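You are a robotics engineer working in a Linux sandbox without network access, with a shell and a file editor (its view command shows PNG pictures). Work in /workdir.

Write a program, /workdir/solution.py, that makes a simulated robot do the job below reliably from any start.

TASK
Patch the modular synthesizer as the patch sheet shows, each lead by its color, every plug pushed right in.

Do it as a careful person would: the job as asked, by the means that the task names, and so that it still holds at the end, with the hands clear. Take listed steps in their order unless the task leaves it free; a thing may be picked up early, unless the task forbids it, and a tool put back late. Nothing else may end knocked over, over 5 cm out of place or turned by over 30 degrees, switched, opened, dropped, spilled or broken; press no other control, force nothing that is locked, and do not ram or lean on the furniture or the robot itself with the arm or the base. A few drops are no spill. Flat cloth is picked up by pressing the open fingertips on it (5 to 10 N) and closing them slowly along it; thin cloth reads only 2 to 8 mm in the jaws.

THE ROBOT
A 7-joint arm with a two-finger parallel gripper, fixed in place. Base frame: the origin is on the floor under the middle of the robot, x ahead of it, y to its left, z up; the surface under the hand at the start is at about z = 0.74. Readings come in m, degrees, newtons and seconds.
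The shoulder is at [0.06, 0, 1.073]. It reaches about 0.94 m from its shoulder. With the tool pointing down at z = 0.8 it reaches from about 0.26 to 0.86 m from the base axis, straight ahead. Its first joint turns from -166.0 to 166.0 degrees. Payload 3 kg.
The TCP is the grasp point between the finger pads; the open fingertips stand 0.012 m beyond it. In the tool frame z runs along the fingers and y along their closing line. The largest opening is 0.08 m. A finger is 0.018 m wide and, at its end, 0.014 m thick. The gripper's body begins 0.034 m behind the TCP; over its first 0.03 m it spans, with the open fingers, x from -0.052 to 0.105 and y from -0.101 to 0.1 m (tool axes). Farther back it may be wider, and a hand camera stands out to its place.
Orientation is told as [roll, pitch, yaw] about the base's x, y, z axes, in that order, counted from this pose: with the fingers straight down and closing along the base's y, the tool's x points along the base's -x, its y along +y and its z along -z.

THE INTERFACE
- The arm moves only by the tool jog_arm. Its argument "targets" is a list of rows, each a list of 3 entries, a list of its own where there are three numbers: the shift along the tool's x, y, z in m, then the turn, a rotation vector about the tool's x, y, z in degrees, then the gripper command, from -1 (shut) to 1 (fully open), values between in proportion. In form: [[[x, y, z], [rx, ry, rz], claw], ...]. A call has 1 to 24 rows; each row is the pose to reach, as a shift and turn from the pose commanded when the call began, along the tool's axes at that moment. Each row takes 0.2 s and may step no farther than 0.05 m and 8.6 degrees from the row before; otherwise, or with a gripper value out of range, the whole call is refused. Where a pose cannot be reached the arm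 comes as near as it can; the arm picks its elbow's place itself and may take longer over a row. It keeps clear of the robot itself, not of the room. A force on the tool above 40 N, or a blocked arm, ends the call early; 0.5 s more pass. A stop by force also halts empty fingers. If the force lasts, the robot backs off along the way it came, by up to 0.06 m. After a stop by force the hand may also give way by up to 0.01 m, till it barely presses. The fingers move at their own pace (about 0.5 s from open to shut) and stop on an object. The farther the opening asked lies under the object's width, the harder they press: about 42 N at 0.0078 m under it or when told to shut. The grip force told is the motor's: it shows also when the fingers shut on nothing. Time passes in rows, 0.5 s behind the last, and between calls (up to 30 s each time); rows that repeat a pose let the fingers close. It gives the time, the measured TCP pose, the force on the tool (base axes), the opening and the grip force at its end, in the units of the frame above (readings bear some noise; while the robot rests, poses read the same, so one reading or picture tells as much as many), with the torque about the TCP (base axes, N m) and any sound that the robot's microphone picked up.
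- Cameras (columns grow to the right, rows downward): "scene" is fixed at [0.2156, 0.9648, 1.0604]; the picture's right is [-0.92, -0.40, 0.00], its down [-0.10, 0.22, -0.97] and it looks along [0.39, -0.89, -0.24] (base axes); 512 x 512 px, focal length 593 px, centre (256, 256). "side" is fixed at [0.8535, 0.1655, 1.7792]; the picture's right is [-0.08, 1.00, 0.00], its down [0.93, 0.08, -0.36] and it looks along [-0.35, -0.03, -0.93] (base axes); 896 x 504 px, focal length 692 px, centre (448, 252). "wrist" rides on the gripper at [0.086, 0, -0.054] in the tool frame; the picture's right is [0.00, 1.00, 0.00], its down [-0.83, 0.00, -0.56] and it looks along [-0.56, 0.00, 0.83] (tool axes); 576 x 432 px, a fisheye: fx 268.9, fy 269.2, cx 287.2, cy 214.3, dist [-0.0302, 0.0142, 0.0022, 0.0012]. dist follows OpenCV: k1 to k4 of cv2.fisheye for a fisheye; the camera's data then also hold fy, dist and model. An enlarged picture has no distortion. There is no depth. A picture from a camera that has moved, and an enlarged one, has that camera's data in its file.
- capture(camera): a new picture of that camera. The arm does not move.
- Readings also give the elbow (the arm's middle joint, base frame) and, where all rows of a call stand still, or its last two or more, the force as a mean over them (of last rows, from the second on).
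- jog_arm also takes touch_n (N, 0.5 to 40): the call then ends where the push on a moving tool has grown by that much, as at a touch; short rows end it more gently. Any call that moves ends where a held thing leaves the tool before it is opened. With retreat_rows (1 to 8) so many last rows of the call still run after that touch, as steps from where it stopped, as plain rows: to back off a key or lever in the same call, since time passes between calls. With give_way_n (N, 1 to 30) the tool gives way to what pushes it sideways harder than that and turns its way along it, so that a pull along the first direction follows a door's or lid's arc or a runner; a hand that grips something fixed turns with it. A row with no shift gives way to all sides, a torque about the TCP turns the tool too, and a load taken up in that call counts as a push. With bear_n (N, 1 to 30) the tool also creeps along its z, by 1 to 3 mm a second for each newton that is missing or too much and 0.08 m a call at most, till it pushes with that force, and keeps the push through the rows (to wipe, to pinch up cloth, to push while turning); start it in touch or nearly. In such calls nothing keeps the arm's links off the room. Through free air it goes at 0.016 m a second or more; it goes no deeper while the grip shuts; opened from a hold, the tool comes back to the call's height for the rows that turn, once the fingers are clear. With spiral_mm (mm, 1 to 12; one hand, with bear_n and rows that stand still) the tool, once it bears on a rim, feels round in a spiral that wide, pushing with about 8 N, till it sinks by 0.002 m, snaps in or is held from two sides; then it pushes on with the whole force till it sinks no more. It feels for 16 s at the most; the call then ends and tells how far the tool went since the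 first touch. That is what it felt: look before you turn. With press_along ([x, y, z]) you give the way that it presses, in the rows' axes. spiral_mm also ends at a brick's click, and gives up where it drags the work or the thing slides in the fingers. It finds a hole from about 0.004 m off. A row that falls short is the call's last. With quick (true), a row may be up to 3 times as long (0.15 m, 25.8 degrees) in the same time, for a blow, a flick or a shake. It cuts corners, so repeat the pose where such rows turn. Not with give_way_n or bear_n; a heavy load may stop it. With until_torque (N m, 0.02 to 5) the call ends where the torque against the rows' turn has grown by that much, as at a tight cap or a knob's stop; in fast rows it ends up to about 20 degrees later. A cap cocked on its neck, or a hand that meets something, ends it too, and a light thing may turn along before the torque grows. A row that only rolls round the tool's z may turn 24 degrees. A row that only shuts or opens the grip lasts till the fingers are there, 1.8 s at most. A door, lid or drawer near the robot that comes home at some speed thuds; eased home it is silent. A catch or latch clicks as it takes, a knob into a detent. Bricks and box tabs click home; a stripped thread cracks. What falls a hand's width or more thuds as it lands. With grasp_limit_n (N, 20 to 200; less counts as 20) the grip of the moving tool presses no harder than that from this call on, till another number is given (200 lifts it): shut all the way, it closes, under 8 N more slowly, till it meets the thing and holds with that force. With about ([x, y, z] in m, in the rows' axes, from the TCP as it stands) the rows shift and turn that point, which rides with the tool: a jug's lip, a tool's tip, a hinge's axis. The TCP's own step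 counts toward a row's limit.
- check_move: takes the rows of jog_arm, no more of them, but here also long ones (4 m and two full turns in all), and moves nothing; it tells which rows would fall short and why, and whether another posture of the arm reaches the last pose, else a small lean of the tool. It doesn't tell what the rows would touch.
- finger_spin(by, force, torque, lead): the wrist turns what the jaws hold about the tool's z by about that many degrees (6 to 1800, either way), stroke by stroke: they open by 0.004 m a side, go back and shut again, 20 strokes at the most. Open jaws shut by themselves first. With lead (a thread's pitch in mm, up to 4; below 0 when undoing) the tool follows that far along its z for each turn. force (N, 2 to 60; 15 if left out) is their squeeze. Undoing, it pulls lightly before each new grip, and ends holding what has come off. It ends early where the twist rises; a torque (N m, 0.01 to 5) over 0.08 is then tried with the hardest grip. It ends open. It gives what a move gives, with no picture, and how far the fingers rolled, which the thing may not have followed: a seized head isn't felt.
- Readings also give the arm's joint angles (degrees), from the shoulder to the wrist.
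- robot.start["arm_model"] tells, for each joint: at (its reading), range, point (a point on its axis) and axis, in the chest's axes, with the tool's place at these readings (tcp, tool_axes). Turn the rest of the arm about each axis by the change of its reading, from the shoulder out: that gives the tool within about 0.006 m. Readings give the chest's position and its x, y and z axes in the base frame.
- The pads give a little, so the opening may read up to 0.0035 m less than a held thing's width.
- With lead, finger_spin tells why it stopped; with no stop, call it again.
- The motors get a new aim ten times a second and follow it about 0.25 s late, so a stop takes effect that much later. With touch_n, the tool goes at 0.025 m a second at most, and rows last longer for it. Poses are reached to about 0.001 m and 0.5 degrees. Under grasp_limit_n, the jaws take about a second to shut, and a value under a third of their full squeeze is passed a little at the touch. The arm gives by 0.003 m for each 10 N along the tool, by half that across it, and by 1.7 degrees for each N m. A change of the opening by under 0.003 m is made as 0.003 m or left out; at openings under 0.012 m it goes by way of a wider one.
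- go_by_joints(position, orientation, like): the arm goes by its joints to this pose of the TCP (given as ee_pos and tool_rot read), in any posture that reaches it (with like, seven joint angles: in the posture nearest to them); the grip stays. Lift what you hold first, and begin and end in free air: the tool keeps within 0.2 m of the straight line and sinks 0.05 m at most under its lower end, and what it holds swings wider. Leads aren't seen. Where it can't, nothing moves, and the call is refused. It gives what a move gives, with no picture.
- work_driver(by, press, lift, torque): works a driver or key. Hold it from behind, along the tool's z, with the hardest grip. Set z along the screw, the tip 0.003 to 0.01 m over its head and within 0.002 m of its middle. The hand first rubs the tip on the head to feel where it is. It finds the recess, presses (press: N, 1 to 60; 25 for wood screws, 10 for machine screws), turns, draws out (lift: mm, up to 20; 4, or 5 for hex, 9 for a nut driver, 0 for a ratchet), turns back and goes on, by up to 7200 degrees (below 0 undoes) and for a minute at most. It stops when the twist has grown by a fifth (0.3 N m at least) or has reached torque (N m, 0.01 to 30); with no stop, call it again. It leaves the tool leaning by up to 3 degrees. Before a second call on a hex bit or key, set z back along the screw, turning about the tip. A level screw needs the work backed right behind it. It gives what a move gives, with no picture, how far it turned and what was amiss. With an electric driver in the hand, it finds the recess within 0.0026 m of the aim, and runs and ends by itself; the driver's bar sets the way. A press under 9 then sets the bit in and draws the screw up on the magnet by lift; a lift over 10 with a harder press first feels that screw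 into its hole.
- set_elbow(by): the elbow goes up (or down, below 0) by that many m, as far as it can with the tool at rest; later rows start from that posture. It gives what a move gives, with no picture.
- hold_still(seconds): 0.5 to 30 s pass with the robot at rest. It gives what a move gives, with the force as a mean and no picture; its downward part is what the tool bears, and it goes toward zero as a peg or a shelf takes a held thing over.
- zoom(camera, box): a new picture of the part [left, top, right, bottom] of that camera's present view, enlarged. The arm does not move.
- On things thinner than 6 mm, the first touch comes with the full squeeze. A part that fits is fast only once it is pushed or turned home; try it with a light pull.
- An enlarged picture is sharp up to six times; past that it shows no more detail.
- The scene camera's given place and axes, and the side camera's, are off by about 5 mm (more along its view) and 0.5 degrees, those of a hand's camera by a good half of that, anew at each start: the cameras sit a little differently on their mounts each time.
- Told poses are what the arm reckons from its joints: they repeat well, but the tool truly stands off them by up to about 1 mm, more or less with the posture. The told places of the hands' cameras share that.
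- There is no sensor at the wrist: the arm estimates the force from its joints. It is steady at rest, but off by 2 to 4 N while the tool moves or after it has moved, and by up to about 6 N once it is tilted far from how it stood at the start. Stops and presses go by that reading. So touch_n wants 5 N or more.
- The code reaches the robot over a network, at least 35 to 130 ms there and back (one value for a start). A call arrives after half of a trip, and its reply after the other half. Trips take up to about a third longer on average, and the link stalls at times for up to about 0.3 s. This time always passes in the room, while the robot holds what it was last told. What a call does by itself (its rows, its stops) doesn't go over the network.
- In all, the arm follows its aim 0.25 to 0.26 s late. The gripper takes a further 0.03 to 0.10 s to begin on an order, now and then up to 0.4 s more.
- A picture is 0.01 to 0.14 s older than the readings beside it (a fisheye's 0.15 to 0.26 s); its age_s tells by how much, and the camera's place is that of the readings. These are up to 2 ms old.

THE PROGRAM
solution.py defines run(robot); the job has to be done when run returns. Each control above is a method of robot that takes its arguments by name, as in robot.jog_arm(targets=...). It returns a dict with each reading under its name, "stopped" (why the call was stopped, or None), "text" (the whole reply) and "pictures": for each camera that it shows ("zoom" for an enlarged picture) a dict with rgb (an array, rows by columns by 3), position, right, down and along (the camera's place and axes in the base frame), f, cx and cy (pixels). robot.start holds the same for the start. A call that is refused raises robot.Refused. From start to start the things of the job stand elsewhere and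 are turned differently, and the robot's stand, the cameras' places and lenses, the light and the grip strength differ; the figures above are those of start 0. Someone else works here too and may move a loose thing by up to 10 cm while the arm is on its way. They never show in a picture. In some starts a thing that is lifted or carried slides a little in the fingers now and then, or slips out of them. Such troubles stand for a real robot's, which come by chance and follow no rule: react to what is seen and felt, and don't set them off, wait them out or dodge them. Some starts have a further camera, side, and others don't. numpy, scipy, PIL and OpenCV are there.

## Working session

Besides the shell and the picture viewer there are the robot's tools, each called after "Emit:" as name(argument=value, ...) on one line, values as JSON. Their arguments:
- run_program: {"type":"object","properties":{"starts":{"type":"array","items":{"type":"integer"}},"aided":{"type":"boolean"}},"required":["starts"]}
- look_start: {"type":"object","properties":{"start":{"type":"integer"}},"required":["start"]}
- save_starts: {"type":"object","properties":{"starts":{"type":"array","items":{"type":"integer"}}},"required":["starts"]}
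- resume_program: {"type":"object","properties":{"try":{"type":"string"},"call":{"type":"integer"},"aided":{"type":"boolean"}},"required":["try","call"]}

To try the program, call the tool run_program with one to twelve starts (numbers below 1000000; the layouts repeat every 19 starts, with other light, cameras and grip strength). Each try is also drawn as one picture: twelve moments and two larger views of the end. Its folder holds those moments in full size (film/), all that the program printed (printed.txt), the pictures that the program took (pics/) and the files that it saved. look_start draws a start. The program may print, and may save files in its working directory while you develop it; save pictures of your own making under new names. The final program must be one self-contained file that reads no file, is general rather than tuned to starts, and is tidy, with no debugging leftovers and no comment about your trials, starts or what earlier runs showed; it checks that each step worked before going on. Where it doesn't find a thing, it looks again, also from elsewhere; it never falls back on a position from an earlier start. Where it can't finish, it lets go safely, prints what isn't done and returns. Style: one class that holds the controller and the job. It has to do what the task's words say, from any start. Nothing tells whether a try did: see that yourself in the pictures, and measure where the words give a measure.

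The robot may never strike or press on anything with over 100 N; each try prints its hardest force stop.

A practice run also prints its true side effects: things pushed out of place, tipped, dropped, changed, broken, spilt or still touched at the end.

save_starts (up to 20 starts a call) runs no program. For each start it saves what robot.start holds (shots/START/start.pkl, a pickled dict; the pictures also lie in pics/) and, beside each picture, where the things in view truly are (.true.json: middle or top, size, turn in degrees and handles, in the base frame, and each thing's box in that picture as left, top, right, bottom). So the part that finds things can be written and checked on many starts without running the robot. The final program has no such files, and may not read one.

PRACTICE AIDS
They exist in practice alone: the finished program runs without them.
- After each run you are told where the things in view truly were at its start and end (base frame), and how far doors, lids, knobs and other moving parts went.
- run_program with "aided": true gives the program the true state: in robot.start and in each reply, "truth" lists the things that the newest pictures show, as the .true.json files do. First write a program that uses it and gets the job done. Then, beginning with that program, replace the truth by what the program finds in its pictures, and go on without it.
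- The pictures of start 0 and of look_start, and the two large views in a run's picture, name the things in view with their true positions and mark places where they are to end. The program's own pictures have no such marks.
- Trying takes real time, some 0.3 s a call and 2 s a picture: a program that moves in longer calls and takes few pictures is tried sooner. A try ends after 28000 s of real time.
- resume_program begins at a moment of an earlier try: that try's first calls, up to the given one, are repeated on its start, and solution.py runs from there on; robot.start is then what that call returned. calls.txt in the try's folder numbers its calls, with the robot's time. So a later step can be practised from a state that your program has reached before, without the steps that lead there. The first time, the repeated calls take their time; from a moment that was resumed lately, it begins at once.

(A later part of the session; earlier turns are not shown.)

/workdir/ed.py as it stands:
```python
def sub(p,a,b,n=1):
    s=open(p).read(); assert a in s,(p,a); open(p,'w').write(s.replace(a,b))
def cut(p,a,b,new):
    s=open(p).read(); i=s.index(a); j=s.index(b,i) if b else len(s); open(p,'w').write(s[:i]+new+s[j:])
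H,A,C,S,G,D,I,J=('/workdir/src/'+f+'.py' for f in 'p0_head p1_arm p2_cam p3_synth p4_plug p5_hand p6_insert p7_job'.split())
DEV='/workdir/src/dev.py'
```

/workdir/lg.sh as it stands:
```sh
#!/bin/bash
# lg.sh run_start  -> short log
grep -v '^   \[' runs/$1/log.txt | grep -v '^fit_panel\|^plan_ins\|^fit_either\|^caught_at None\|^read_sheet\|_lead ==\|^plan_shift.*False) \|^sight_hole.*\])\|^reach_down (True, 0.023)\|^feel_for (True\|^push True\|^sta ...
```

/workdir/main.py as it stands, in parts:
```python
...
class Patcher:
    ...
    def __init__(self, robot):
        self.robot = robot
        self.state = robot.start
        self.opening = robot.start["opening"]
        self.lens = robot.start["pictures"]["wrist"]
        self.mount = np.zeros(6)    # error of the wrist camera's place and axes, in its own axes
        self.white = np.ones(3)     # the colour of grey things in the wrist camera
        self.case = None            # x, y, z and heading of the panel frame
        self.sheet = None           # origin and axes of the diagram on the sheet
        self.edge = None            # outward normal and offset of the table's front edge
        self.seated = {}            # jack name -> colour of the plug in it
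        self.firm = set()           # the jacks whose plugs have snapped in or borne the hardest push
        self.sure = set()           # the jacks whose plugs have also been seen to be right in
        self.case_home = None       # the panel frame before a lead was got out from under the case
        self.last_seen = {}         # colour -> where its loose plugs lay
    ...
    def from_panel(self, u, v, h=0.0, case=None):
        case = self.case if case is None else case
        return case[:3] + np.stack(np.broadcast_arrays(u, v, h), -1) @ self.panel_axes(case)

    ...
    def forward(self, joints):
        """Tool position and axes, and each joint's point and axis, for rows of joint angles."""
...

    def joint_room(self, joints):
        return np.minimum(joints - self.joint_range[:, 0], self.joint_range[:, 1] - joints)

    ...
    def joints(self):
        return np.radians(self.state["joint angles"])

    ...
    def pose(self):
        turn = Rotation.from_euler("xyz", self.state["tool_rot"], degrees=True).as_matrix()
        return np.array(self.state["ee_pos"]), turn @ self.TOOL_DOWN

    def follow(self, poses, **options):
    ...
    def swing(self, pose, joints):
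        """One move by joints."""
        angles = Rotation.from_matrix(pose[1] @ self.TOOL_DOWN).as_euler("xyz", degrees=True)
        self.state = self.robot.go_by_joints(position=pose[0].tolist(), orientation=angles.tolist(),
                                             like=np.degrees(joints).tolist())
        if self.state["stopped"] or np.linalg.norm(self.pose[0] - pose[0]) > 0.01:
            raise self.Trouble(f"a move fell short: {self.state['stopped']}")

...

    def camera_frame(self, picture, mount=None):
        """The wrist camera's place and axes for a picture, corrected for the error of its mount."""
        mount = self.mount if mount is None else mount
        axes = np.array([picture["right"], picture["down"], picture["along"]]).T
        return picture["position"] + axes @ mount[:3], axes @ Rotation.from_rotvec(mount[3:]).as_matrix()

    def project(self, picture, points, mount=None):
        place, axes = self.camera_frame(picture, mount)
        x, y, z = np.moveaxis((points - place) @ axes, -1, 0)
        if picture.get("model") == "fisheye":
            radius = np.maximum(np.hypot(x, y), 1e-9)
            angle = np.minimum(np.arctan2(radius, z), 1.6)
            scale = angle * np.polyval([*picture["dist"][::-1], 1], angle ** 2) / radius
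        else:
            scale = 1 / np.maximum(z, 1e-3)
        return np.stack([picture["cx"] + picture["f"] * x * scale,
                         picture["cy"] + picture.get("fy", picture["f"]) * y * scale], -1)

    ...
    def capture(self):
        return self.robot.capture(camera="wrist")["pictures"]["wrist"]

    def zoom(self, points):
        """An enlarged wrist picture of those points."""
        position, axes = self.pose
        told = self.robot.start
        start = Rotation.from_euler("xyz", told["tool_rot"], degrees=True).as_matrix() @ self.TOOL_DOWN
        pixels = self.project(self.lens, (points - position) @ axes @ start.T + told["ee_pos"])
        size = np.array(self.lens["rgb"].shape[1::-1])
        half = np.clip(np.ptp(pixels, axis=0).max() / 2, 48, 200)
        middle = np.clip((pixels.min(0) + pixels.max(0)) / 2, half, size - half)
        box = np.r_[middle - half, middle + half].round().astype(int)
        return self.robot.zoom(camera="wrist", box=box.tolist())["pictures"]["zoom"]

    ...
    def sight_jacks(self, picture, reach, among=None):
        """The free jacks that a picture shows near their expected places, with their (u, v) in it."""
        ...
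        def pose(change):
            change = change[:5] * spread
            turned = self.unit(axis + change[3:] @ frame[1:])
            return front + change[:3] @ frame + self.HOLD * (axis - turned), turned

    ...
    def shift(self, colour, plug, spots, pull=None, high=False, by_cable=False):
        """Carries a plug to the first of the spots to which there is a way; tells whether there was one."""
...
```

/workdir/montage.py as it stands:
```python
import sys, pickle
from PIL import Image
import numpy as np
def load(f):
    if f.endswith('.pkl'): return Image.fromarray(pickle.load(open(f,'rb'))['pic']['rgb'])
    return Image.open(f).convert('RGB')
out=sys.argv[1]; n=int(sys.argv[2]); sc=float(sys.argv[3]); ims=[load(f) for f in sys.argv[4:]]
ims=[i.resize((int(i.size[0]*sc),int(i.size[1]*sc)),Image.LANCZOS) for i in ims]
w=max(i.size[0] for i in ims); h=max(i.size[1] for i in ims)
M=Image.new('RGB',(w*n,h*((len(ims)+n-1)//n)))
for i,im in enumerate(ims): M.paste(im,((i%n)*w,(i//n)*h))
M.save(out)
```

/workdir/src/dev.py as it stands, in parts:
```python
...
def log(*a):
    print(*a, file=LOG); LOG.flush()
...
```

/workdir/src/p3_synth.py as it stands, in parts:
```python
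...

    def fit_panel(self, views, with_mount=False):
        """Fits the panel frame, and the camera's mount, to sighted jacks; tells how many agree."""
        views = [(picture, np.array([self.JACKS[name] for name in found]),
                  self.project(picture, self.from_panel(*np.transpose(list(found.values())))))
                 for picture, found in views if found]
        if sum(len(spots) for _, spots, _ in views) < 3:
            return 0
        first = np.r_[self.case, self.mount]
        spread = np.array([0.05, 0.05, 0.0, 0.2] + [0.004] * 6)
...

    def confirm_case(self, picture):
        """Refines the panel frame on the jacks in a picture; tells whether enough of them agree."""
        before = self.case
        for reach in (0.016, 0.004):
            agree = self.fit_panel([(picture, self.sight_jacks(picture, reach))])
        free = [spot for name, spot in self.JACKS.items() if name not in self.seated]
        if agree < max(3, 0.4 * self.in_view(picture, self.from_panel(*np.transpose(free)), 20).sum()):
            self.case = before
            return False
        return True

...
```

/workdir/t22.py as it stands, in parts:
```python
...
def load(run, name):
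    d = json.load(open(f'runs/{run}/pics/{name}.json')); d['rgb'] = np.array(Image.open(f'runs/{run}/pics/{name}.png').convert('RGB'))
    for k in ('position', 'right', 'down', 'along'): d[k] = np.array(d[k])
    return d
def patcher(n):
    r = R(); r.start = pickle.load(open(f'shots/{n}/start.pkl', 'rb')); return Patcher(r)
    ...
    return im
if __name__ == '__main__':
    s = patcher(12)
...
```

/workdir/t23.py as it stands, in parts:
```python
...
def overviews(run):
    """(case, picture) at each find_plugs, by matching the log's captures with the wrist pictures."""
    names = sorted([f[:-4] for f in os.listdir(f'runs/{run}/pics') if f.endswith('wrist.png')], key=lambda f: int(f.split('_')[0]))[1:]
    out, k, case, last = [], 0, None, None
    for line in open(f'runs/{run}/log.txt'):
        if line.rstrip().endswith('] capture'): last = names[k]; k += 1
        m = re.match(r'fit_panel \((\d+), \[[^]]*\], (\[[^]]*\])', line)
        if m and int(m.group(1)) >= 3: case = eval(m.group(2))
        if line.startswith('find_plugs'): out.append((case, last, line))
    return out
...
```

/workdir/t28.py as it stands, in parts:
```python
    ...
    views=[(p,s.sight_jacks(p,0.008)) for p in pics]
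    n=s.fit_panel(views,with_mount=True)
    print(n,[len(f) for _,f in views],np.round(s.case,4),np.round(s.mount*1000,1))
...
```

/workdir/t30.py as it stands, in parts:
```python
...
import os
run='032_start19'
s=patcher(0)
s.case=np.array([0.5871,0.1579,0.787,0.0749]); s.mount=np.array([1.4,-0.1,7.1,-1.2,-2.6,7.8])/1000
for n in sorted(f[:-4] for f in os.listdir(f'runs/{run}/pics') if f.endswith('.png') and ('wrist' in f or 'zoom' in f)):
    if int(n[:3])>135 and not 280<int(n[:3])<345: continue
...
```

```bash
cd /workdir; cat > t31.py <<'EOF'
from t22 import *
import os,re
from scipy.optimize import least_squares
from scipy.spatial.transform import Rotation
def data(run,s,names,reach=0.012):
    L=[(np.array(eval(m[1])),np.array(eval(m[2])),np.array(eval(m[3]))) for l in open(f'runs/{run}/log.txt') if (m:=re.search(r' p(\[.*?\]) r(\[.*?\]).* q(\[.*?\])',l))]
    cam=np.array([p+Rotation.from_euler('xyz',r,degrees=True).as_matrix()@s.TOOL_DOWN@[0.086,0,-0.054] for p,r,q in L])
    V=[]
    for n in names:
        p=load(run,n); f=s.sight_jacks(p,reach)
        d=np.linalg.norm(cam-p['position'],axis=1); k=int(np.argmax(d<max(0.0015,d.min()+1e-4)))
        if len(f)<2 or d[k]>0.003: print('skip',n,len(f),d[k]); continue
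        q=np.radians(L[k][2]); _,_,pts,ax=s.forward(q[None])
        V.append((n,p,np.array([s.JACKS[k] for k in f]),s.project(p,s.from_panel(*np.transpose(list(f.values())))),pts[0],ax[0],L[k][2]))
    return V
def miss(s,V,x):
    out=[]
    for n,p,sp,px,pts,ax,q in V:
        j=s.from_panel(*sp.T,sp@x[17:19],case=x[:4])
        j=j-sum(d*np.cross(a,j-o) for d,a,o in zip(x[10:17],ax,pts))
        size=np.linalg.norm(j-p['position'],axis=1,keepdims=True)/p['f']
        out.append((s.project(p,j,x[4:10])-px)*size)
    return out
def fit(s,V,free,prior=None):
    x0=np.r_[s.case,s.mount,np.zeros(9)]
    def un(c): x=x0.copy(); x[free]+=c; return x
    c=least_squares(lambda c:np.r_[np.concatenate(miss(s,V,un(c))).ravel()/0.0003,c/0.02],np.zeros(len(free))).x
    x=un(c); print(np.round(x[:4],4),np.round(x[4:10]*1000,1),np.round(x[10:17]*1000,1),np.round(x[17:]*1000,1)); print('   ',[round(float(np.sqrt((m**2).sum(1).mean()))*1000,1) for m in miss(s,V,x)])
    return x
if __name__=='__main__':
    run='032_start19'
    s=patcher(0)
    s.case=np.array([0.5871,0.1579,0.787,0.0749]); s.mount=np.array([1.4,-0.1,7.1,-1.2,-2.6,7.8])/1000
    V=data(run,s,'005_wrist 008_wrist 010_zoom 011_zoom 015_zoom 016_zoom 021_zoom 022_zoom 028_zoom 029_zoom 032_zoom 040_wrist 044_wrist 049_wrist 052_wrist 077_wrist'.split())
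    for v in V: print(v[0],v[-1])
    B=[0,1,3,4,5,6,7,8,9]
    fit(s,V,B); fit(s,V,B+[2,17,18])
    for k in range(10,17): fit(s,V,B+[k])
    fit(s,V,B+list(range(11,16)))
EOF
python3 t31.py
```

```text
005_wrist [ 36  -7 -17 133  -1  58  14]
008_wrist [ 34   6 -18 120   5  71   9]
010_zoom [ 34   6 -18 120   5  71   9]
011_zoom [ 34   6 -18 120   5  71   9]
015_zoom [ 37  14 -11 122  -1  55 -18]
016_zoom [ 37  14 -11 122  -1  55 -18]
021_zoom [ 29   9 -22 130  15  50  32]
022_zoom [ 29   9 -22 130  15  50  32]
028_zoom [ 78 -38 -63 159 -62  42  60]
029_zoom [ 78 -38 -63 159 -62  42  60]
032_zoom [ 84 -44 -51 141 -57  59  58]
040_wrist [ 74  27 -33  94  25  79  30]
044_wrist [ 45   4 -65 124  -4  70 -23]
049_wrist [ 38   2 -21 127   3  60  11]
052_wrist [ 30 -22 -38 150 -17  63   2]
077_wrist [ 87 -30 -66 147 -27  61  38]
[0.5865 0.1585 0.787  0.0803] [ 3.  -0.7  7.2 -2.3 -0.4  1.4] [0. 0. 0. 0. 0. 0. 0.] [0. 0.]
    [0.6, 1.3, 1.8, 2.0, 2.0, 1.0, 1.7, 1.9, 3.8, 4.9, 4.5, 0.7, 1.7, 0.7, 0.4, 2.0]
[0.5865 0.1584 0.7877 0.081 ] [ 2.8 -0.6  6.6 -2.8  0.   1.5] [0. 0. 0. 0. 0. 0. 0.] [-1.5  1.9]
    [0.6, 1.2, 1.8, 2.0, 1.9, 0.9, 1.7, 1.7, 3.8, 4.9, 4.4, 0.8, 1.9, 0.7, 0.3, 2.0]
[0.5866 0.1583 0.787  0.0799] [ 3.  -0.7  7.2 -2.3 -0.4  1.4] [-0.4  0.   0.   0.   0.   0.   0. ] [0. 0.]
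    [0.6, 1.3, 1.8, 2.0, 2.0, 1.0, 1.7, 1.9, 3.8, 4.9, 4.5, 0.7, 1.7, 0.7, 0.4, 2.0]
[0.5883 0.1597 0.787  0.0803] [ 3.6 -2.4  9.8 -5.4 -3.5 -0.3] [ 0. -7.  0.  0.  0.  0.  0.] [0. 0.]
    [0.4, 1.0, 1.3, 2.0, 1.7, 1.3, 1.6, 1.8, 2.8, 4.4, 4.3, 0.9, 1.2, 0.4, 0.4, 2.6]
[0.5875 0.1559 0.787  0.076 ] [ 2.5 -1.   7.3 -4.6  0.1  2. ] [ 0.   0.  -4.6  0.   0.   0.   0. ] [0. 0.]
    [0.5, 1.0, 1.6, 1.8, 1.9, 0.7, 1.3, 1.1, 2.8, 4.3, 3.7, 1.1, 2.2, 0.4, 0.5, 2.4]
[0.5844 0.1577 0.787  0.08  ] [ 2.5  0.6  6.3 -1.8 -0.1  2.6] [0.  0.  0.  4.5 0.  0.  0. ] [0. 0.]
    [0.9, 1.0, 1.8, 1.4, 2.0, 0.5, 1.4, 1.3, 2.5, 3.9, 3.9, 1.0, 2.8, 0.7, 1.0, 1.9]
[0.5874 0.1575 0.787  0.08  ] [ 2.3  1.1  7.3  3.7  5.3 10.9] [ 0.   0.   0.   0.  -9.5  0.   0. ] [0. 0.]
    [0.5, 0.8, 0.8, 0.9, 1.1, 1.1, 1.2, 2.2, 2.7, 3.1, 3.4, 0.7, 1.0, 0.7, 1.3, 1.8]
[0.5892 0.1595 0.787  0.0843] [ 2.1 -2.8  6.6 -3.1 -0.3 -1.8] [  0.    0.    0.    0.    0.  -11.3   0. ] [0. 0.]
    [0.4, 0.5, 0.9, 1.5, 0.8, 0.3, 0.5, 0.7, 1.6, 0.8, 1.3, 1.0, 1.1, 0.5, 1.0, 0.9]
[0.5864 0.1585 0.787  0.0804] [ 3.7 -0.8  7.2 -2.4 -5.1  8.3] [ 0.   0.   0.   0.   0.   0.  -8.4] [0. 0.]
    [0.5, 1.3, 1.8, 2.0, 2.0, 0.9, 1.8, 1.8, 3.8, 5.0, 4.4, 0.7, 1.7, 0.7, 0.4, 2.0]
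[0.5874 0.1585 0.787  0.0835] [ 1.8 -0.4  6.3  0.5  2.4  4.6] [ 0.  -0.8  0.6  3.5 -4.9 -8.4  0. ] [0. 0.]
    [0.3, 0.3, 0.5, 0.7, 0.3, 0.1, 0.3, 0.4, 0.3, 0.2, 0.4, 0.1, 0.2, 0.6, 0.3, 0.6]
```

```bash
cd /workdir; cat > t32.py <<'EOF'
from t31 import *
for st in (20,21,22,23,24,25,26,28,29,32,34):
    run=f'032_start{st}'
    s=patcher(0)
    import glob
    txt=open(f'runs/{run}/log.txt').read()
    l=[l for l in txt.split('\n') if l.startswith('fit_panel') and len(eval(l[10:].split(') ')[0]+')')[1])==8][0]
    _,_,case,mount=eval(l[10:].split(') ')[0]+')'); s.case=np.array(case); s.mount=np.array(mount)/1000
    lay=st%19
    s2=patcher(lay); s2.case,s2.mount=s.case,s.mount; s=s2
    names=[f[:-4] for f in sorted(os.listdir(f'runs/{run}/pics')) if f.endswith('.png') and len(f.split('_')[0])==3 and 4<int(f[:3])<75 and ('wrist' in f or 'zoom' in f)]
    import io,contextlib
    with contextlib.redirect_stdout(io.StringIO()): V=data(run,s,names,0.008)
    B=[0,1,3,4,5,6,7,8,9]
    print('==',st); fit(s,V,B); fit(s,V,B+list(range(11,16)))
EOF
python3 t32.py 2>&1 | cut -c1-170
```

```text
== 20
[ 0.5441  0.0137  0.787  -0.1288] [-1.4 -2.   6.   0.5 -1.6  1.1] [0. 0. 0. 0. 0. 0. 0.] [0. 0.]
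    [0.5, 0.5, 0.7, 0.4, 0.5, 0.3, 0.3, 0.4, 0.5, 0.5, 0.4, 0.8, 0.6, 0.4, 0.3, 0.4, 0.3]
[ 0.5439  0.0144  0.787  -0.1275] [-1.1 -2.3  6.3  0.1 -3.2 -0.7] [ 0.  -1.2  1.4  0.5  1.5  0.1  0. ] [0. 0.]
    [0.5, 0.6, 0.6, 0.3, 0.5, 0.3, 0.2, 0.5, 0.5, 0.5, 0.3, 0.6, 0.1, 0.3, 0.2, 0.3, 0.3]
== 21
[0.4921 0.4461 0.787  0.6756] [ 0.9  2.5 -4.9  1.  -1.3  0.1] [0. 0. 0. 0. 0. 0. 0.] [0. 0.]
    [0.4, 0.7, 0.7, 0.3, 0.5, 0.3, 0.2, 0.5, 0.5, 0.6, 0.3, 0.7, 0.4, 0.2, 0.3, 0.5, 0.4]
[0.4928 0.4455 0.787  0.6745] [ 0.9  2.7 -4.9  0.7 -1.5 -1.2] [ 0.   2.3 -1.5 -3.5  1.1  3.5  0. ] [0. 0.]
    [0.4, 0.6, 0.7, 0.3, 0.5, 0.3, 0.2, 0.5, 0.4, 0.6, 0.3, 0.5, 0.3, 0.3, 0.3, 0.5, 0.3]
== 22
[0.4108 0.3853 0.787  0.9573] [ 2.3  0.7 -4.5 -0.1 -4.2  1.4] [0. 0. 0. 0. 0. 0. 0.] [0. 0.]
    [0.3, 0.5, 0.6, 0.3, 0.4, 0.3, 0.2, 0.5, 0.6, 0.5, 0.6, 0.5, 0.6, 0.4, 0.4, 0.4, 0.3]
[0.4112 0.3848 0.787  0.9565] [ 2.3  0.8 -4.4 -0.5 -4.3  1.3] [ 0.  -0.1 -1.1 -0.1 -0.1  0.7  0. ] [0. 0.]
    [0.3, 0.5, 0.6, 0.3, 0.4, 0.4, 0.2, 0.5, 0.5, 0.5, 0.5, 0.4, 0.3, 0.3, 0.3, 0.4, 0.3]
== 23
[ 0.5422  0.1841  0.787  -0.3002] [-1.7  4.9  0.8  0.7 -2.5 -0.2] [0. 0. 0. 0. 0. 0. 0.] [0. 0.]
    [0.4, 0.5, 0.5, 0.3, 0.5, 0.2, 0.2, 0.4, 0.5, 0.5, 0.6, 0.5, 0.3, 0.2, 0.2, 0.4, 0.5]
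[ 0.5422  0.1841  0.787  -0.3001] [-1.7  4.9  0.6  0.9 -2.5 -0.1] [ 0.   0.2 -0.   0.1 -0.2 -0.3  0. ] [0. 0.]
    [0.5, 0.5, 0.5, 0.3, 0.5, 0.2, 0.2, 0.4, 0.4, 0.5, 0.6, 0.6, 0.2, 0.2, 0.2, 0.4, 0.5]
== 24
[0.2786 0.4194 0.787  0.9985] [ 0.5  4.4 -2.1  1.6 -3.6  4.1] [0. 0. 0. 0. 0. 0. 0.] [0. 0.]
    [0.5, 0.5, 0.7, 0.3, 0.6, 0.3, 0.2, 0.5, 0.5, 0.6, 0.4, 0.6, 0.3, 0.3, 0.4, 0.5, 0.3]
[0.2777 0.4197 0.787  1.0007] [ 0.7  4.4 -2.2  1.2 -5.1  0. ] [ 0.   1.4  1.1 -1.3  3.2  1.5  0. ] [0. 0.]
    [0.3, 0.6, 0.7, 0.4, 0.4, 0.3, 0.3, 0.4, 0.4, 0.6, 0.5, 0.5, 0.2, 0.3, 0.3, 0.2, 0.4]
== 25
[0.4063 0.4111 0.787  0.8913] [-0.3  0.9 -7.9 -4.1 -3.2  3.7] [0. 0. 0. 0. 0. 0. 0.] [0. 0.]
    [0.3, 0.4, 0.5, 0.2, 0.3, 0.5, 0.3, 0.9, 0.8, 0.5, 0.6, 0.2, 0.2, 0.5, 0.6, 0.4, 0.5, 0.6, 0.5]
[0.4075 0.4104 0.787  0.8889] [ 0.1  0.9 -7.4 -5.1 -5.   5. ] [ 0.  -0.8 -1.5 -0.8 -0.7  2.5  0. ] [0. 0.]
    [0.2, 0.2, 0.3, 0.2, 0.3, 0.3, 0.4, 0.9, 0.7, 0.3, 0.4, 0.5, 0.3, 0.5, 0.4, 0.7, 0.3, 0.2, 0.4]
== 26
[0.7786 0.0154 0.787  0.0149] [-0.3  0.8 -0.6 -1.7 -0.  -0.7] [0. 0. 0. 0. 0. 0. 0.] [0. 0.]
    [0.4, 0.8, 0.8, 0.4, 0.5, 0.3, 0.3, 0.4, 0.6, 0.8, 0.6, 0.9, 0.7, 0.4, 0.3, 0.5, 0.4]
[0.7791 0.0152 0.787  0.0142] [-0.2  0.4 -0.  -1.3 -0.8 -1.8] [ 0.  -0.8 -0.8 -0.6  1.4 -0.3  0. ] [0. 0.]
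    [0.3, 0.8, 0.8, 0.4, 0.4, 0.3, 0.3, 0.4, 0.4, 0.6, 0.2, 0.4, 0.3, 0.3, 0.4, 0.2, 0.3]
== 28
[0.4134 0.4141 0.787  0.496 ] [ 0.   0.3  0.2 -1.5  8.8 -1.5] [0. 0. 0. 0. 0. 0. 0.] [0. 0.]
    [0.3, 0.8, 0.9, 0.3, 0.4, 0.3, 0.3, 0.2, 0.3, 0.8, 0.3, 0.7, 0.4, 0.4, 0.3, 0.4, 0.3, 0.2]
[0.4129 0.4144 0.787  0.4965] [ 0.2  0.4  0.7 -0.8  8.6 -0.9] [ 0.  -1.   1.   0.1 -0.3  1.3  0. ] [0. 0.]
    [0.3, 0.7, 0.7, 0.2, 0.4, 0.4, 0.2, 0.3, 0.5, 0.5, 0.3, 0.4, 0.2, 0.2, 0.2, 0.4, 0.4, 0.1]
== 29
[0.3296 0.5812 0.787  0.6321] [ 0.8  2.1  2.1 -0.6 -2.7 -0.1] [0. 0. 0. 0. 0. 0. 0.] [0. 0.]
    [0.5, 0.5, 0.5, 0.3, 0.4, 0.3, 0.2, 0.4, 0.6, 0.4, 0.6, 0.8, 0.5, 0.4, 0.5, 0.5, 0.2]
[0.3309 0.5801 0.787  0.6296] [ 0.8  2.2  2.2 -0.1 -3.2 -0.8] [ 0.  -0.8 -2.6  0.8  1.4 -0.1  0. ] [0. 0.]
    [0.5, 0.5, 0.3, 0.3, 0.5, 0.3, 0.2, 0.4, 0.5, 0.5, 0.4, 0.5, 0.2, 0.2, 0.2, 0.4, 0.2]
== 32
[0.3405 0.4303 0.787  0.8867] [ 0.8 -2.1 -1.9  1.2  3.8 -1.2] [0. 0. 0. 0. 0. 0. 0.] [0. 0.]
    [0.6, 0.4, 0.4, 0.5, 0.3, 0.3, 0.3, 0.2, 0.5, 0.7, 0.5, 1.1, 0.9, 1.0, 0.5, 0.4, 0.5, 0.2]
[0.3414 0.4303 0.787  0.8855] [ 0.8 -2.5 -1.6 -0.3  3.3 -2.2] [ 0.  -0.2 -1.5 -0.8  0.7  0.3  0. ] [0. 0.]
    [0.3, 0.3, 0.5, 0.7, 0.3, 0.4, 0.4, 0.2, 0.5, 0.5, 0.6, 0.5, 0.3, 0.3, 0.3, 0.2, 0.4, 0.2]
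== 34
[0.5069 0.5077 0.787  0.9078] [-2.1 -0.6 -6.7  1.3 -2.1 -1. ] [0. 0. 0. 0. 0. 0. 0.] [0. 0.]
    [0.4, 0.6, 0.6, 0.3, 0.5, 0.4, 0.2, 0.5, 0.5, 0.6, 0.2, 0.5, 0.4, 0.2, 0.4, 0.4]
[0.5065 0.5079 0.787  0.9085] [-2.1 -0.6 -6.8  1.2 -2.  -0.8] [ 0.  -0.1  0.7  0.4 -0.4 -0.2  0. ] [0. 0.]
    [0.5, 0.6, 0.6, 0.3, 0.5, 0.4, 0.2, 0.5, 0.5, 0.6, 0.2, 0.4, 0.3, 0.3, 0.4, 0.3]
```

```bash
cd /workdir; ./lg.sh 032_start32 160
```

```text
find_case [0.3437 0.4306 0.787 0.885] 
find_plugs yellow [[-150 -175 -41] hd15 tl0 cr0.00  [-160 -138 -41] hd15 tl0 cr0.00 ] 
caught_at [-0.076 -0.134 -0.041] [-0.157 -0.113] 0.197 
plan_shift [-160 -138 -41] hd15 tl0 -> [-230 -191 -41] hd0 tl0 [-0.1 -0.05 0.04] True 
take yellow [0 21 -165] [-160 -138 -41] hd15 tl0  
find_plugs yellow [[-127 -187 -41] hd20 tl-3 cr0.21  [-215 -216 -39] hd-0 tl6 cr0.00 ] 
caught_at [-0.076 -0.158 -0.041] [-0.171 -0.146] 0.153 
move_case [-1.0 0.0 0.0268] 
find_plugs yellow [[-156 -177 -41] hd18 tl1 cr0.07  [-242 -197 -39] hd7 tl5 cr0.00 ] 
caught_at [-0.076 -0.145 -0.041] [-0.16 -0.13] 0.157 
plan_shift [-156 -177 -41] hd18 tl1 -> [-218 -141 -41] hd0 tl0 [-0.1 -0.03 0.04] True 
take yellow [0 19 18] [-156 -177 -41] hd17 tl0  
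begin_lead TROUBLE the lead did not come along
find_case [0.2996 0.4206 0.787 0.7207] 
find_plugs yellow [[-109 -223 -30] hd4 tl31 cr0.03  [-151 -288 -39] hd23 tl5 cr0.17 ] 
caught_at [-0.076 -0.181 -0.041] [-0.209 -0.157] 0.093 
move_case [-1.0 0.0 0.06] 
find_case [0.3183 0.4437 0.787 0.8739] 
find_plugs yellow [[-165 -199 -35] hd-15 tl20 cr0.07  [-214 -265 -41] hd17 tl0 cr0.48 ] 
move_case [1.0 0.0266 0.0016] 
find_case [0.3419 0.4295 0.787 0.8924] 
put_case_back  cpu3
find_plugs yellow [[-173 -169 -36] hd-16 tl20 cr0.07  [-223 -234 -41] hd16 tl0 cr0.48 ] 
plan_shift [-223 -234 -41] hd16 tl0 -> [-230 -174 -41] hd-0 tl0 False True 
reach_down False 0.012 
take yellow [0 0 16] [-222 -233 -41] hd16 tl0  
find_plugs yellow [[-207 -179 -41] hd-3 tl0 cr0.00  [-152 -143 -36] hd-10 tl18 cr0.10 ] 
take yellow [0 37 -3] [-207 -179 -41] hd-3 tl0  
sight_tip True 
find_plugs yellow [[-97 122 -41] hd26 tl-2 cr0.00 ] 
plan_shift [-97 122 -41] hd26 tl-2 -> [-184 94 -41] hd-0 tl0 False True 
reach_down False 0.023 
take TROUBLE the fingers did not get it
finish_lead TROUBLE the fingers did not get it
cable_piece None 
cable_in_air [-85 158 -29] hd74 tl17 
stir  
find_plugs yellow [[-90 112 -36] hd53 tl18 cr0.00 ] 
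finish_lead TROUBLE no way was found to take the plug
find_plugs yellow [[-91 113 -35] hd53 tl18 cr0.00 ] 
finish_lead TROUBLE no way was found to take the plug
cable_piece None 
cable_in_air [-86 154 -32] hd66 tl19 
stir  
find_plugs red [[-200 -291 -41] hd10 tl0 cr0.00  [-207 -254 -41] hd13 tl0 cr0.00 ] 
take red [0 44 10] [-199 -291 -41] hd10 tl0  
sight_tip True 
find_plugs red [[-132 36 -31] hd-18 tl27 cr0.00 ] 
take red [0 11 -18] [-131 35 -31] hd-18 tl28  
sight_tip True 
find_plugs blue [[-179 266 -41] hd1 tl0 cr0.00  [-180 303 -41] hd1 tl0 cr0.00 ] 
take blue [0 44 1] [-179 265 -41] hd1 tl0  
sight_tip True 
find_plugs blue [[-144 -75 -32] hd2 tl26 cr0.00 ] 
take blue [0 19 2] [-144 -75 -32] hd2 tl26  
sight_tip True 
find_plugs yellow [[-91 113 -35] hd53 tl18 cr0.00 ] 
finish_lead TROUBLE no way was found to take the plug
find_plugs yellow [[-91 113 -36] hd53 tl18 cr0.00 ] 
finish_lead TROUBLE no way was found to take the plug
cable_piece None 
cable_in_air [-86 154 -32] hd66 tl20 
stir  
find_plugs yellow [[-91 113 -35] hd53 tl18 cr0.00 ] 
finish_lead TROUBLE no way was found to take the plug
find_plugs yellow [[-91 113 -36] hd53 tl18 cr0.00 ] 
finish_lead TROUBLE no way was found to take the plug
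GAVE UP
END 1032.0 cpu 68.894999839
```

View /workdir/runs/032_start32/film.png

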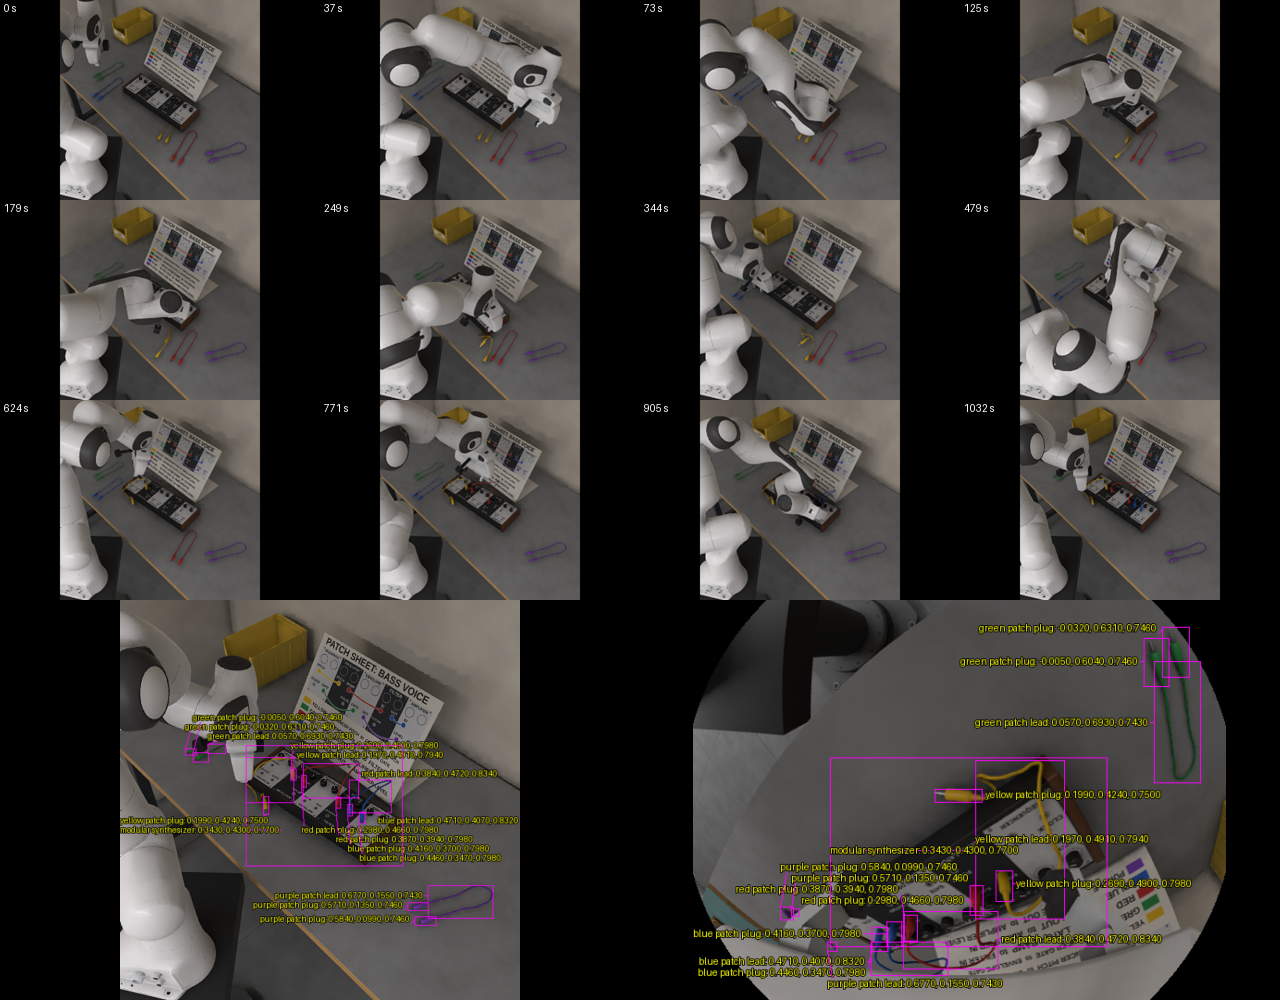

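```bash
cd /workdir; n=$(grep -n '^reach_down (False, 0.023' runs/032_start32/log.txt | cut -d: -f1); sed -n "$((n-18)),$((n+4))p" runs/032_start32/log.txt | cut -c1-215; ls runs/032_start32/pics | grep png | awk '$1>"370" && $1<"440"' | tr '\n' ' '
```

```text
plan_insertion ('[-183, 180, -41] hd-0 tl0', 'SEQUENCER PITCH', True) 
plan_shift ('[-97, 122, -41] hd26 tl-2', '->', '[-145, 94, -31] hd-0 tl27', 'high', False) 
plan_shift ('[-97, 122, -41] hd26 tl-2', '->', '[-154, 134, -31] hd-0 tl27', 'high', False) 
plan_shift ('[-97, 122, -41] hd26 tl-2', '->', '[-185, 86, -31] hd-0 tl27', 'high', False) 
plan_shift ('[-97, 122, -41] hd26 tl-2', '->', '[-184, 94, -41] hd-0 tl0', 'high', False) 
plan_shift ('[-97, 122, -41] hd26 tl-2', '->', '[-184, 94, -41] hd-0 tl0', False, True) 
   [398] jog t532.9 p[0.1402, 0.4107, 0.9127] r[0.1, 2.8, 11.1] F[-1.5, -0.9, 0.9] op0.0498 q[14, -12, 67, 151, 23, 37, 50] 
   [399] go_ t534.7 p[0.1577, 0.4039, 0.86] r[-6.7, 7.7, 33.0] F[-2.3, 0.7, 2.3] op0.0498 q[8, 15, 66, 146, -21, 40, 58] 
   [400] go_ t536.5 p[0.1855, 0.4305, 0.819] r[0.1, -0.1, 51.2] F[-1.9, -0.3, 2.9] op0.0498 q[-2, 41, 67, 141, -66, 42, 67] 
   [402] zoom
   [403] jog t539.2 p[0.1855, 0.4312, 0.7773] r[0.1, 0.0, 51.7] F[0.4, -1.4, 2.7] op0.0338 q[5, 45, 58, 139, -72, 39, 70] 
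   [404] jog t541.5 p[0.1854, 0.4325, 0.761] r[0.1, 0.0, 51.7] F[-2.1, 1.1, 3.3] op0.0338 q[7, 47, 56, 137, -75, 39, 72] stopped in row 9: the force on the tool changed by as much a
   [405] jog t542.3 p[0.1862, 0.4323, 0.779] r[0.1, -0.1, 51.6] F[-0.3, 1.5, 0.0] op0.0338 q[5, 45, 59, 139, -72, 39, 70] 
   [406] jog t543.5 p[0.1859, 0.4313, 0.7792] r[0.1, 0.0, 51.6] F[-0.4, 2.1, 0.4] op0.0278 q[5, 45, 59, 139, -72, 39, 70] 
   [407] jog t545.4 p[0.186, 0.4309, 0.7659] r[-0.4, 0.0, 51.7] F[-0.8, 1.1, 3.0] op0.0277 q[7, 46, 56, 138, -74, 39, 72] stopped in row 7: the force on the tool changed by as much a
   [408] jog t546.2 p[0.1859, 0.4308, 0.7838] r[-0.3, -0.1, 51.7] F[-1.1, 1.3, 0.5] op0.0278 q[5, 44, 59, 139, -71, 39, 70] 
   [409] jog t547.4 p[0.1801, 0.4044, 0.7783] r[0.1, 0.3, 51.2] F[-1.9, 2.0, 3.2] op0.0227 q[3, 42, 59, 143, -73, 36, 72] 
   [410] jog t550.0 p[0.1806, 0.4037, 0.7568] r[-0.2, 0.1, 51.5] F[-1.8, 0.5, 5.5] op0.0227 q[6, 44, 55, 142, -78, 36, 74] stopped in row 10: the force on the tool changed by as much 
reach_down (False, 0.023) 
   [411] jog t551.4 p[0.1806, 0.4037, 0.7568] r[-0.2, 0.1, 51.5] F[-2.2, 0.4, 3.0] op0.0 q[6, 44, 55, 142, -78, 36, 74] 
take TROUBLE the fingers did not get it
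finish_lead TROUBLE the fingers did not get it
   [412] jog t552.8 p[0.1806, 0.4037, 0.7568] r[-0.2, 0.1, 51.5] F[-2.2, 0.4, 2.9] op0.023 q[6, 44, 55, 142, -78, 36, 74] 
370_zoom.png 373_zoom.png 377_zoom.png 381_zoom.png 385_zoom.png 394_zoom.png 397_zoom.png 414_zoom.png 415_zoom.png 430_wrist.png 433_wrist.png 434_zoom.png 435_zoom.png 438_zoom.png 
```

```bash
cd /workdir/runs/032_start32/pics; python3 ../../../montage.py ../../../view/m.png 3 0.7 394_zoom.png 397_zoom.png 414_zoom.png 415_zoom.png 433_wrist.png 438_zoom.png; grep -n zoom ../calls.txt | awk '$1+0>380 && $1+0<440' | tr '\n' ';'
```

```text
389:389 519.1 s zoom;390:390 519.2 s zoom;393:393 522.0 s zoom;397:397 526.7 s zoom;402:402 537.7 s zoom;433:433 576.0 s zoom;434:434 576.1 s zoom;437:437 579.9 s zoom;
```

View /workdir/view/m.png

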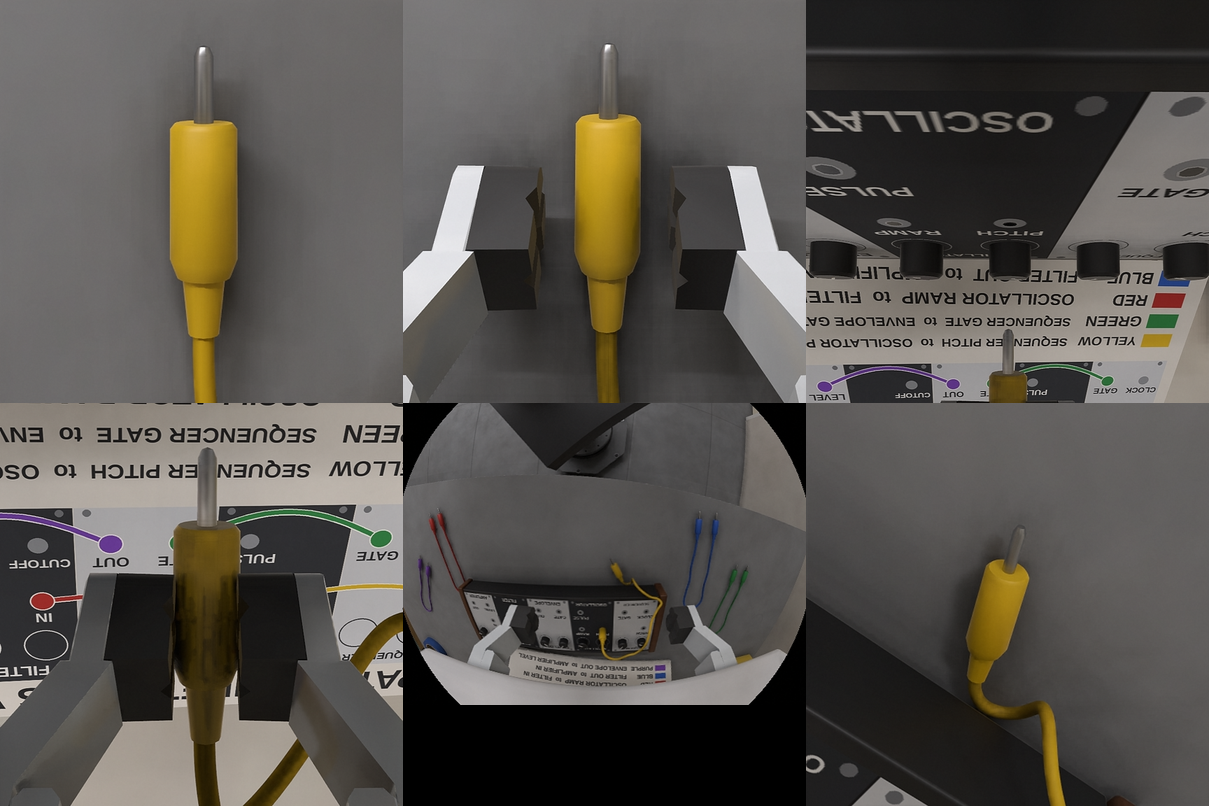

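```bash
cd /workdir; cat > t33.py <<'EOF'
from t31 import *
import io,contextlib
def fit2(s,V,sig,loss='cauchy'):
    x0=np.r_[s.case,np.zeros(6),np.zeros(9)]
    spread=np.r_[0.05,0.05,0,0.2,[0.004]*6,[sig]*7,0,0]
    c=np.zeros(19)
    for sc in (30,10,2):
        c=least_squares(lambda c:np.r_[np.concatenate(miss(s,V,x0+c*spread)).ravel()/0.0003,c],c,loss=loss,f_scale=sc).x
    return x0+c*spread
for st in (19,21,24,25,29,32):
    run=f'032_start{st}'
    txt=open(f'runs/{run}/log.txt').read()
    l=[l for l in txt.split('\n') if l.startswith('fit_panel') and len(eval(l[10:].split(') ')[0]+')')[1])==8][0]
    _,_,case,mount=eval(l[10:].split(') ')[0]+')')
    s=patcher(st%19); s.case=np.array(case); s.mount=np.array(mount)/1000
    names=[f[:-4] for f in sorted(os.listdir(f'runs/{run}/pics')) if f.endswith('.png') and len(f.split('_')[0])==3 and 4<int(f[:3])<(80 if st in(19,32) else 400) and ('wrist' in f or 'zoom' in f)]
    with contextlib.redirect_stdout(io.StringIO()): V=data(run,s,names,0.01)
    Z=[v for v in V if 'zoom' in v[0]][:8]; T=[v for v in V if not any(v is z for z in Z)]
    print('==',st,[v[0][:3]+v[0][4] for v in T if 'zoom' in v[0]])
    for sig in (0,0.0005,0.001,0.002):
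        x=fit2(s,Z,sig)
        r=lambda W:[round(float(np.sqrt((m**2).sum(1).mean()))*1000,1) for m in miss(s,W,x)]
        print(sig,np.round(x[10:17]*1000,1),max(r(Z)),'wide',np.round(np.mean(r([v for v in T if 'wrist' in v[0]])),2),max(r([v for v in T if 'wrist' in v[0]])),r([v for v in T if 'zoom' in v[0]]))
EOF
python3 t33.py 2>&1 | cut -c1-200
```

```text
== 19 ['032z']
0 [0. 0. 0. 0. 0. 0. 0.] 6.5 wide 2.41 5.7 [5.0]
0.0005 [-0.  -0.3 -0.5  1.6 -6.4 -9.   0. ] 0.2 wide 0.92 1.5 [1.1]
0.001 [-0.  -0.8 -0.4  2.2 -6.4 -8.3  0.2] 0.2 wide 0.89 1.2 [1.0]
0.002 [-0.  -2.   0.5  3.4 -5.9 -7.9  0.8] 0.1 wide 0.88 1.4 [0.8]
== 21 ['030z', '152z', '175z', '239z', '349z']
0 [0. 0. 0. 0. 0. 0. 0.] 0.3 wide 0.84 1.6 [0.6, 0.9, 0.3, 0.6, 0.6]
0.0005 [ 0.  -0.7  0.1 -0.5  0.2  0.   0. ] 0.1 wide 0.98 2.0 [0.4, 0.8, 0.2, 0.4, 0.3]
0.001 [ 0.  -0.9  0.2 -0.5  0.2  0.2  0. ] 0.1 wide 1.0 2.0 [0.4, 0.8, 0.2, 0.4, 0.4]
0.002 [ 0.  -1.2  0.4 -0.3  0.1  0.4  0.2] 0.1 wide 1.01 2.0 [0.5, 0.8, 0.2, 0.4, 0.5]
== 24 ['035z', '112z', '167z', '279z', '323z', '387z']
0 [0. 0. 0. 0. 0. 0. 0.] 0.4 wide 0.79 1.4 [0.8, 0.7, 0.5, 1.1, 1.0, 0.8]
0.0005 [ 0.  -0.7 -0.   0.1  0.6  0.4  0.1] 0.1 wide 0.88 1.4 [0.7, 0.8, 0.7, 0.7, 0.6, 1.0]
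0.001 [-0.  -0.7 -0.2  0.1  0.9  0.5  0.3] 0.1 wide 0.89 1.3 [0.5, 1.0, 0.8, 0.6, 0.5, 1.1]
0.002 [-0.  -0.8 -0.6  0.1  1.1  0.5  0.9] 0.1 wide 0.89 1.3 [0.3, 1.3, 1.1, 0.5, 0.4, 1.3]
== 25 ['073z', '141z', '193z', '257z', '308z', '369z']
0 [0. 0. 0. 0. 0. 0. 0.] 0.3 wide 0.93 1.7 [0.9, 0.5, 0.4, 0.3, 0.4, 0.5]
0.0005 [ 0.  -0.5  0.3 -0.3 -0.3 -0.1  0.1] 0.2 wide 1.0 2.0 [0.6, 0.6, 0.4, 0.5, 0.2, 0.6]
0.001 [-0.  -0.6  0.3 -0.7 -0.5 -0.2  0.3] 0.2 wide 1.03 2.2 [0.5, 0.7, 0.4, 0.7, 0.2, 0.7]
0.002 [-0.  -0.4  0.  -1.2 -1.  -0.5  1.2] 0.2 wide 1.04 2.3 [0.4, 0.8, 0.4, 0.8, 0.2, 0.7]
== 29 ['031z', '144z', '193z', '298z', '342z']
0 [0. 0. 0. 0. 0. 0. 0.] 0.3 wide 0.82 1.7 [0.6, 0.5, 0.7, 1.4, 1.2]
0.0005 [ 0.  -0.2  0.   0.1  0.7  0.4 -0. ] 0.2 wide 0.78 1.7 [0.8, 0.5, 0.6, 1.2, 1.0]
0.001 [-0.  -0.4 -0.2  0.4  0.7  0.7 -0. ] 0.1 wide 0.74 1.7 [0.8, 0.5, 0.6, 1.0, 0.9]
0.002 [-0.  -0.7 -0.7  0.8  0.5  1.1 -0.1] 0.1 wide 0.72 1.7 [0.7, 0.8, 1.0, 0.6, 0.6]
== 32 ['033z']
0 [0. 0. 0. 0. 0. 0. 0.] 0.6 wide 0.89 1.2 [0.4]
0.0005 [-0.  -0.2 -0.7 -0.3  0.8 -0.1 -0. ] 0.1 wide 0.88 1.8 [0.5]
0.001 [-0.  -0.4 -0.7 -0.4  1.  -0.1 -0.1] 0.1 wide 0.88 1.9 [0.6]
0.002 [-0.  -0.7 -0.5 -0.3  1.2 -0.1 -0.3] 0.1 wide 0.89 2.0 [0.6]
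```

```bash
cd /workdir; grep -n "mount" src/p*.py src/dev.py | cut -c1-170; cat > e13.py <<'EOF'
from ed import *
sub(H, """        self.lens = robot.start["pictures"]["wrist"]
        self.mount = np.zeros(6)    # error of the wrist camera's place and axes, in its own axes
""", """        self.lens = dict(robot.start["pictures"]["wrist"], screws=np.zeros((7, 6)))
        self.errors = np.zeros(13)  # of the wrist camera's place and axes, in its own axes, and of the joint angles
""")
sub(A, '''    def joint_room(self, joints):''', '''    def screws(self, joints):
        """For each joint, the turn and the shift that it gives the tool per radian."""
        _, _, points, axes = self.forward(joints[None])
        return np.c_[axes[0], np.cross(points[0], axes[0])]

    @staticmethod
    def corrected(position, axes, screw):
        """A pose after a small turn and shift."""
        turn = Rotation.from_rotvec(screw[:3]).as_matrix()
        return turn @ position + screw[3:], turn @ axes

    def joint_room(self, joints):''')
sub(A, '''        return np.array(self.state["ee_pos"]), turn @ self.TOOL_DOWN
''', '''        return self.corrected(self.state["ee_pos"], turn @ self.TOOL_DOWN, self.errors[6:] @ self.screws(self.joints))
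''')
sub(A, '''        angles = Rotation.from_matrix(pose[1] @ self.TOOL_DOWN).as_euler("xyz", degrees=True)
        self.state = self.robot.go_by_joints(position=pose[0].tolist(), orientation''', '''        position, axes = self.corrected(*pose, -self.errors[6:] @ self.screws(joints))
        angles = Rotation.from_matrix(axes @ self.TOOL_DOWN).as_euler("xyz", degrees=True)
        self.state = self.robot.go_by_joints(position=position.tolist(), orientation''')
cut(C, '    def camera_frame(', '        x, y, z = np.moveaxis', '''    def camera_frame(self, picture, errors=None):
        """The wrist camera's place and axes for a picture, corrected for the errors of its mount and the joints."""
        errors = self.errors if errors is None else errors
        axes = np.array([picture["right"], picture["down"], picture["along"]]).T
        place, axes = picture["position"] + axes @ errors[:3], axes @ Rotation.from_rotvec(errors[3:6]).as_matrix()
        return self.corrected(place, axes, errors[6:] @ picture["screws"])

    def project(self, picture, points, errors=None):
        place, axes = self.camera_frame(picture, errors)
''')
sub(C, '''        return self.robot.capture(camera="wrist")["pictures"]["wrist"]''', '''        return dict(self.robot.capture(camera="wrist")["pictures"]["wrist"], screws=self.screws(self.joints))''')
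sub(C, '''        return self.robot.zoom(camera="wrist", box=box.tolist())["pictures"]["zoom"]''', '''        picture = self.robot.zoom(camera="wrist", box=box.tolist())["pictures"]["zoom"]
        return dict(picture, screws=self.screws(self.joints))''')
cut(S, '    def fit_panel(', '    def confirm_case(', '''    def fit_panel(self, views, with_errors=False):
        """Fits the panel frame, and the robot's errors if wanted, to sighted jacks; tells how many agree."""
        views = [(picture, np.array([self.JACKS[name] for name in found]),
                  self.project(picture, self.from_panel(*np.transpose(list(found.values())))))
                 for picture, found in views if found]
        if sum(len(spots) for _, spots, _ in views) < 3:
            return 0
        first = np.r_[self.case, 0 * self.errors if with_errors else self.errors]
        spread = np.array([0.05, 0.05, 0.0, 0.2] + [0.004] * 6 + [0.0007] * 7)
        free = len(spread) if with_errors else 4

        def unpack(change):
            return np.split(first + np.r_[change, np.zeros(len(spread) - free)] * spread, [4])

        def misses(change):
            case, errors = unpack(change)
            gaps = []
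            for picture, spots, pixels in views:
                jacks = self.from_panel(*spots.T, case=case)
                size = np.linalg.norm(jacks - picture["position"], axis=1, keepdims=True) / picture["f"]
                gaps.append((self.project(picture, jacks, errors) - pixels) * size)
            return np.concatenate(gaps)

        change = np.zeros(free)
        for scale in (30, 10, 2):
            change = least_squares(lambda c: np.r_[misses(c).ravel() / 0.0003, c], change,
                                   loss="cauchy", f_scale=scale).x
        agree = int((np.linalg.norm(misses(change), axis=1) < self.AGREEMENT).sum())
        if agree >= 3:
            self.case, self.errors = unpack(change)
        return agree

'''.replace('self.AGREEMENT', '0.002'))
EOF
python3 e13.py; grep -n "def calibrate" -A14 src/p3_synth.py
```

```text
src/p0_head.py:83:        self.mount = np.zeros(6)    # error of the wrist camera's place and axes, in its own axes
src/p2_cam.py:3:    def camera_frame(self, picture, mount=None):
src/p2_cam.py:4:        """The wrist camera's place and axes for a picture, corrected for the error of its mount."""
src/p2_cam.py:5:        mount = self.mount if mount is None else mount
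src/p2_cam.py:7:        return picture["position"] + axes @ mount[:3], axes @ Rotation.from_rotvec(mount[3:]).as_matrix()
src/p2_cam.py:9:    def project(self, picture, points, mount=None):
src/p2_cam.py:10:        place, axes = self.camera_frame(picture, mount)
src/p3_synth.py:54:    def fit_panel(self, views, with_mount=False):
src/p3_synth.py:55:        """Fits the panel frame, and the camera's mount, to sighted jacks; tells how many agree."""
src/p3_synth.py:61:        first = np.r_[self.case, self.mount]
src/p3_synth.py:63:        free = 10 if with_mount else 4
src/p3_synth.py:69:            case, mount = unpack(change)
src/p3_synth.py:74:                gaps.append((self.project(picture, jacks, mount) - pixels) * size)
src/p3_synth.py:83:            self.case, self.mount = unpack(change)
src/p3_synth.py:126:        """Measures the camera's mount and the panel frame from several sides."""
src/p3_synth.py:135:        if self.fit_panel(views, with_mount=True) < 20:
src/dev.py:38:trace('fit_panel', lambda s, a, r: (r, [len(f) for _, f in a[0]], r4(s.case), r4(s.mount * 1000, 1)))
125:    def calibrate(self):
126-        """Measures the camera's mount and the panel frame from several sides."""
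127-        views, wide = [], []
128-        for v, distance, turn, pitch in ((0.0, 0.30, 0.0, 0.3), (0.08, 0.22, 0.7, 0.2),
129-                                         (-0.08, 0.22, -0.7, 0.2), (0.0, 0.3, 0.0, -0.25)):
130-            self.look_at(self.from_panel(-0.03, v), distance, self.case[3] + turn, pitch)
131-            wide.append(self.capture())
132-            for side in (-0.09, 0.09):
133-                picture = self.zoom(self.from_panel(-0.02, side + np.array([-0.1, 0.1])))
134-                views.append((picture, self.sight_jacks(picture, 0.008)))
135-        if self.fit_panel(views, with_mount=True) < 20:
136-            raise self.Trouble("the camera could not be calibrated on the jacks")
137-        self.study_table(wide)
138-
139-    def study_table(self, pictures):
```

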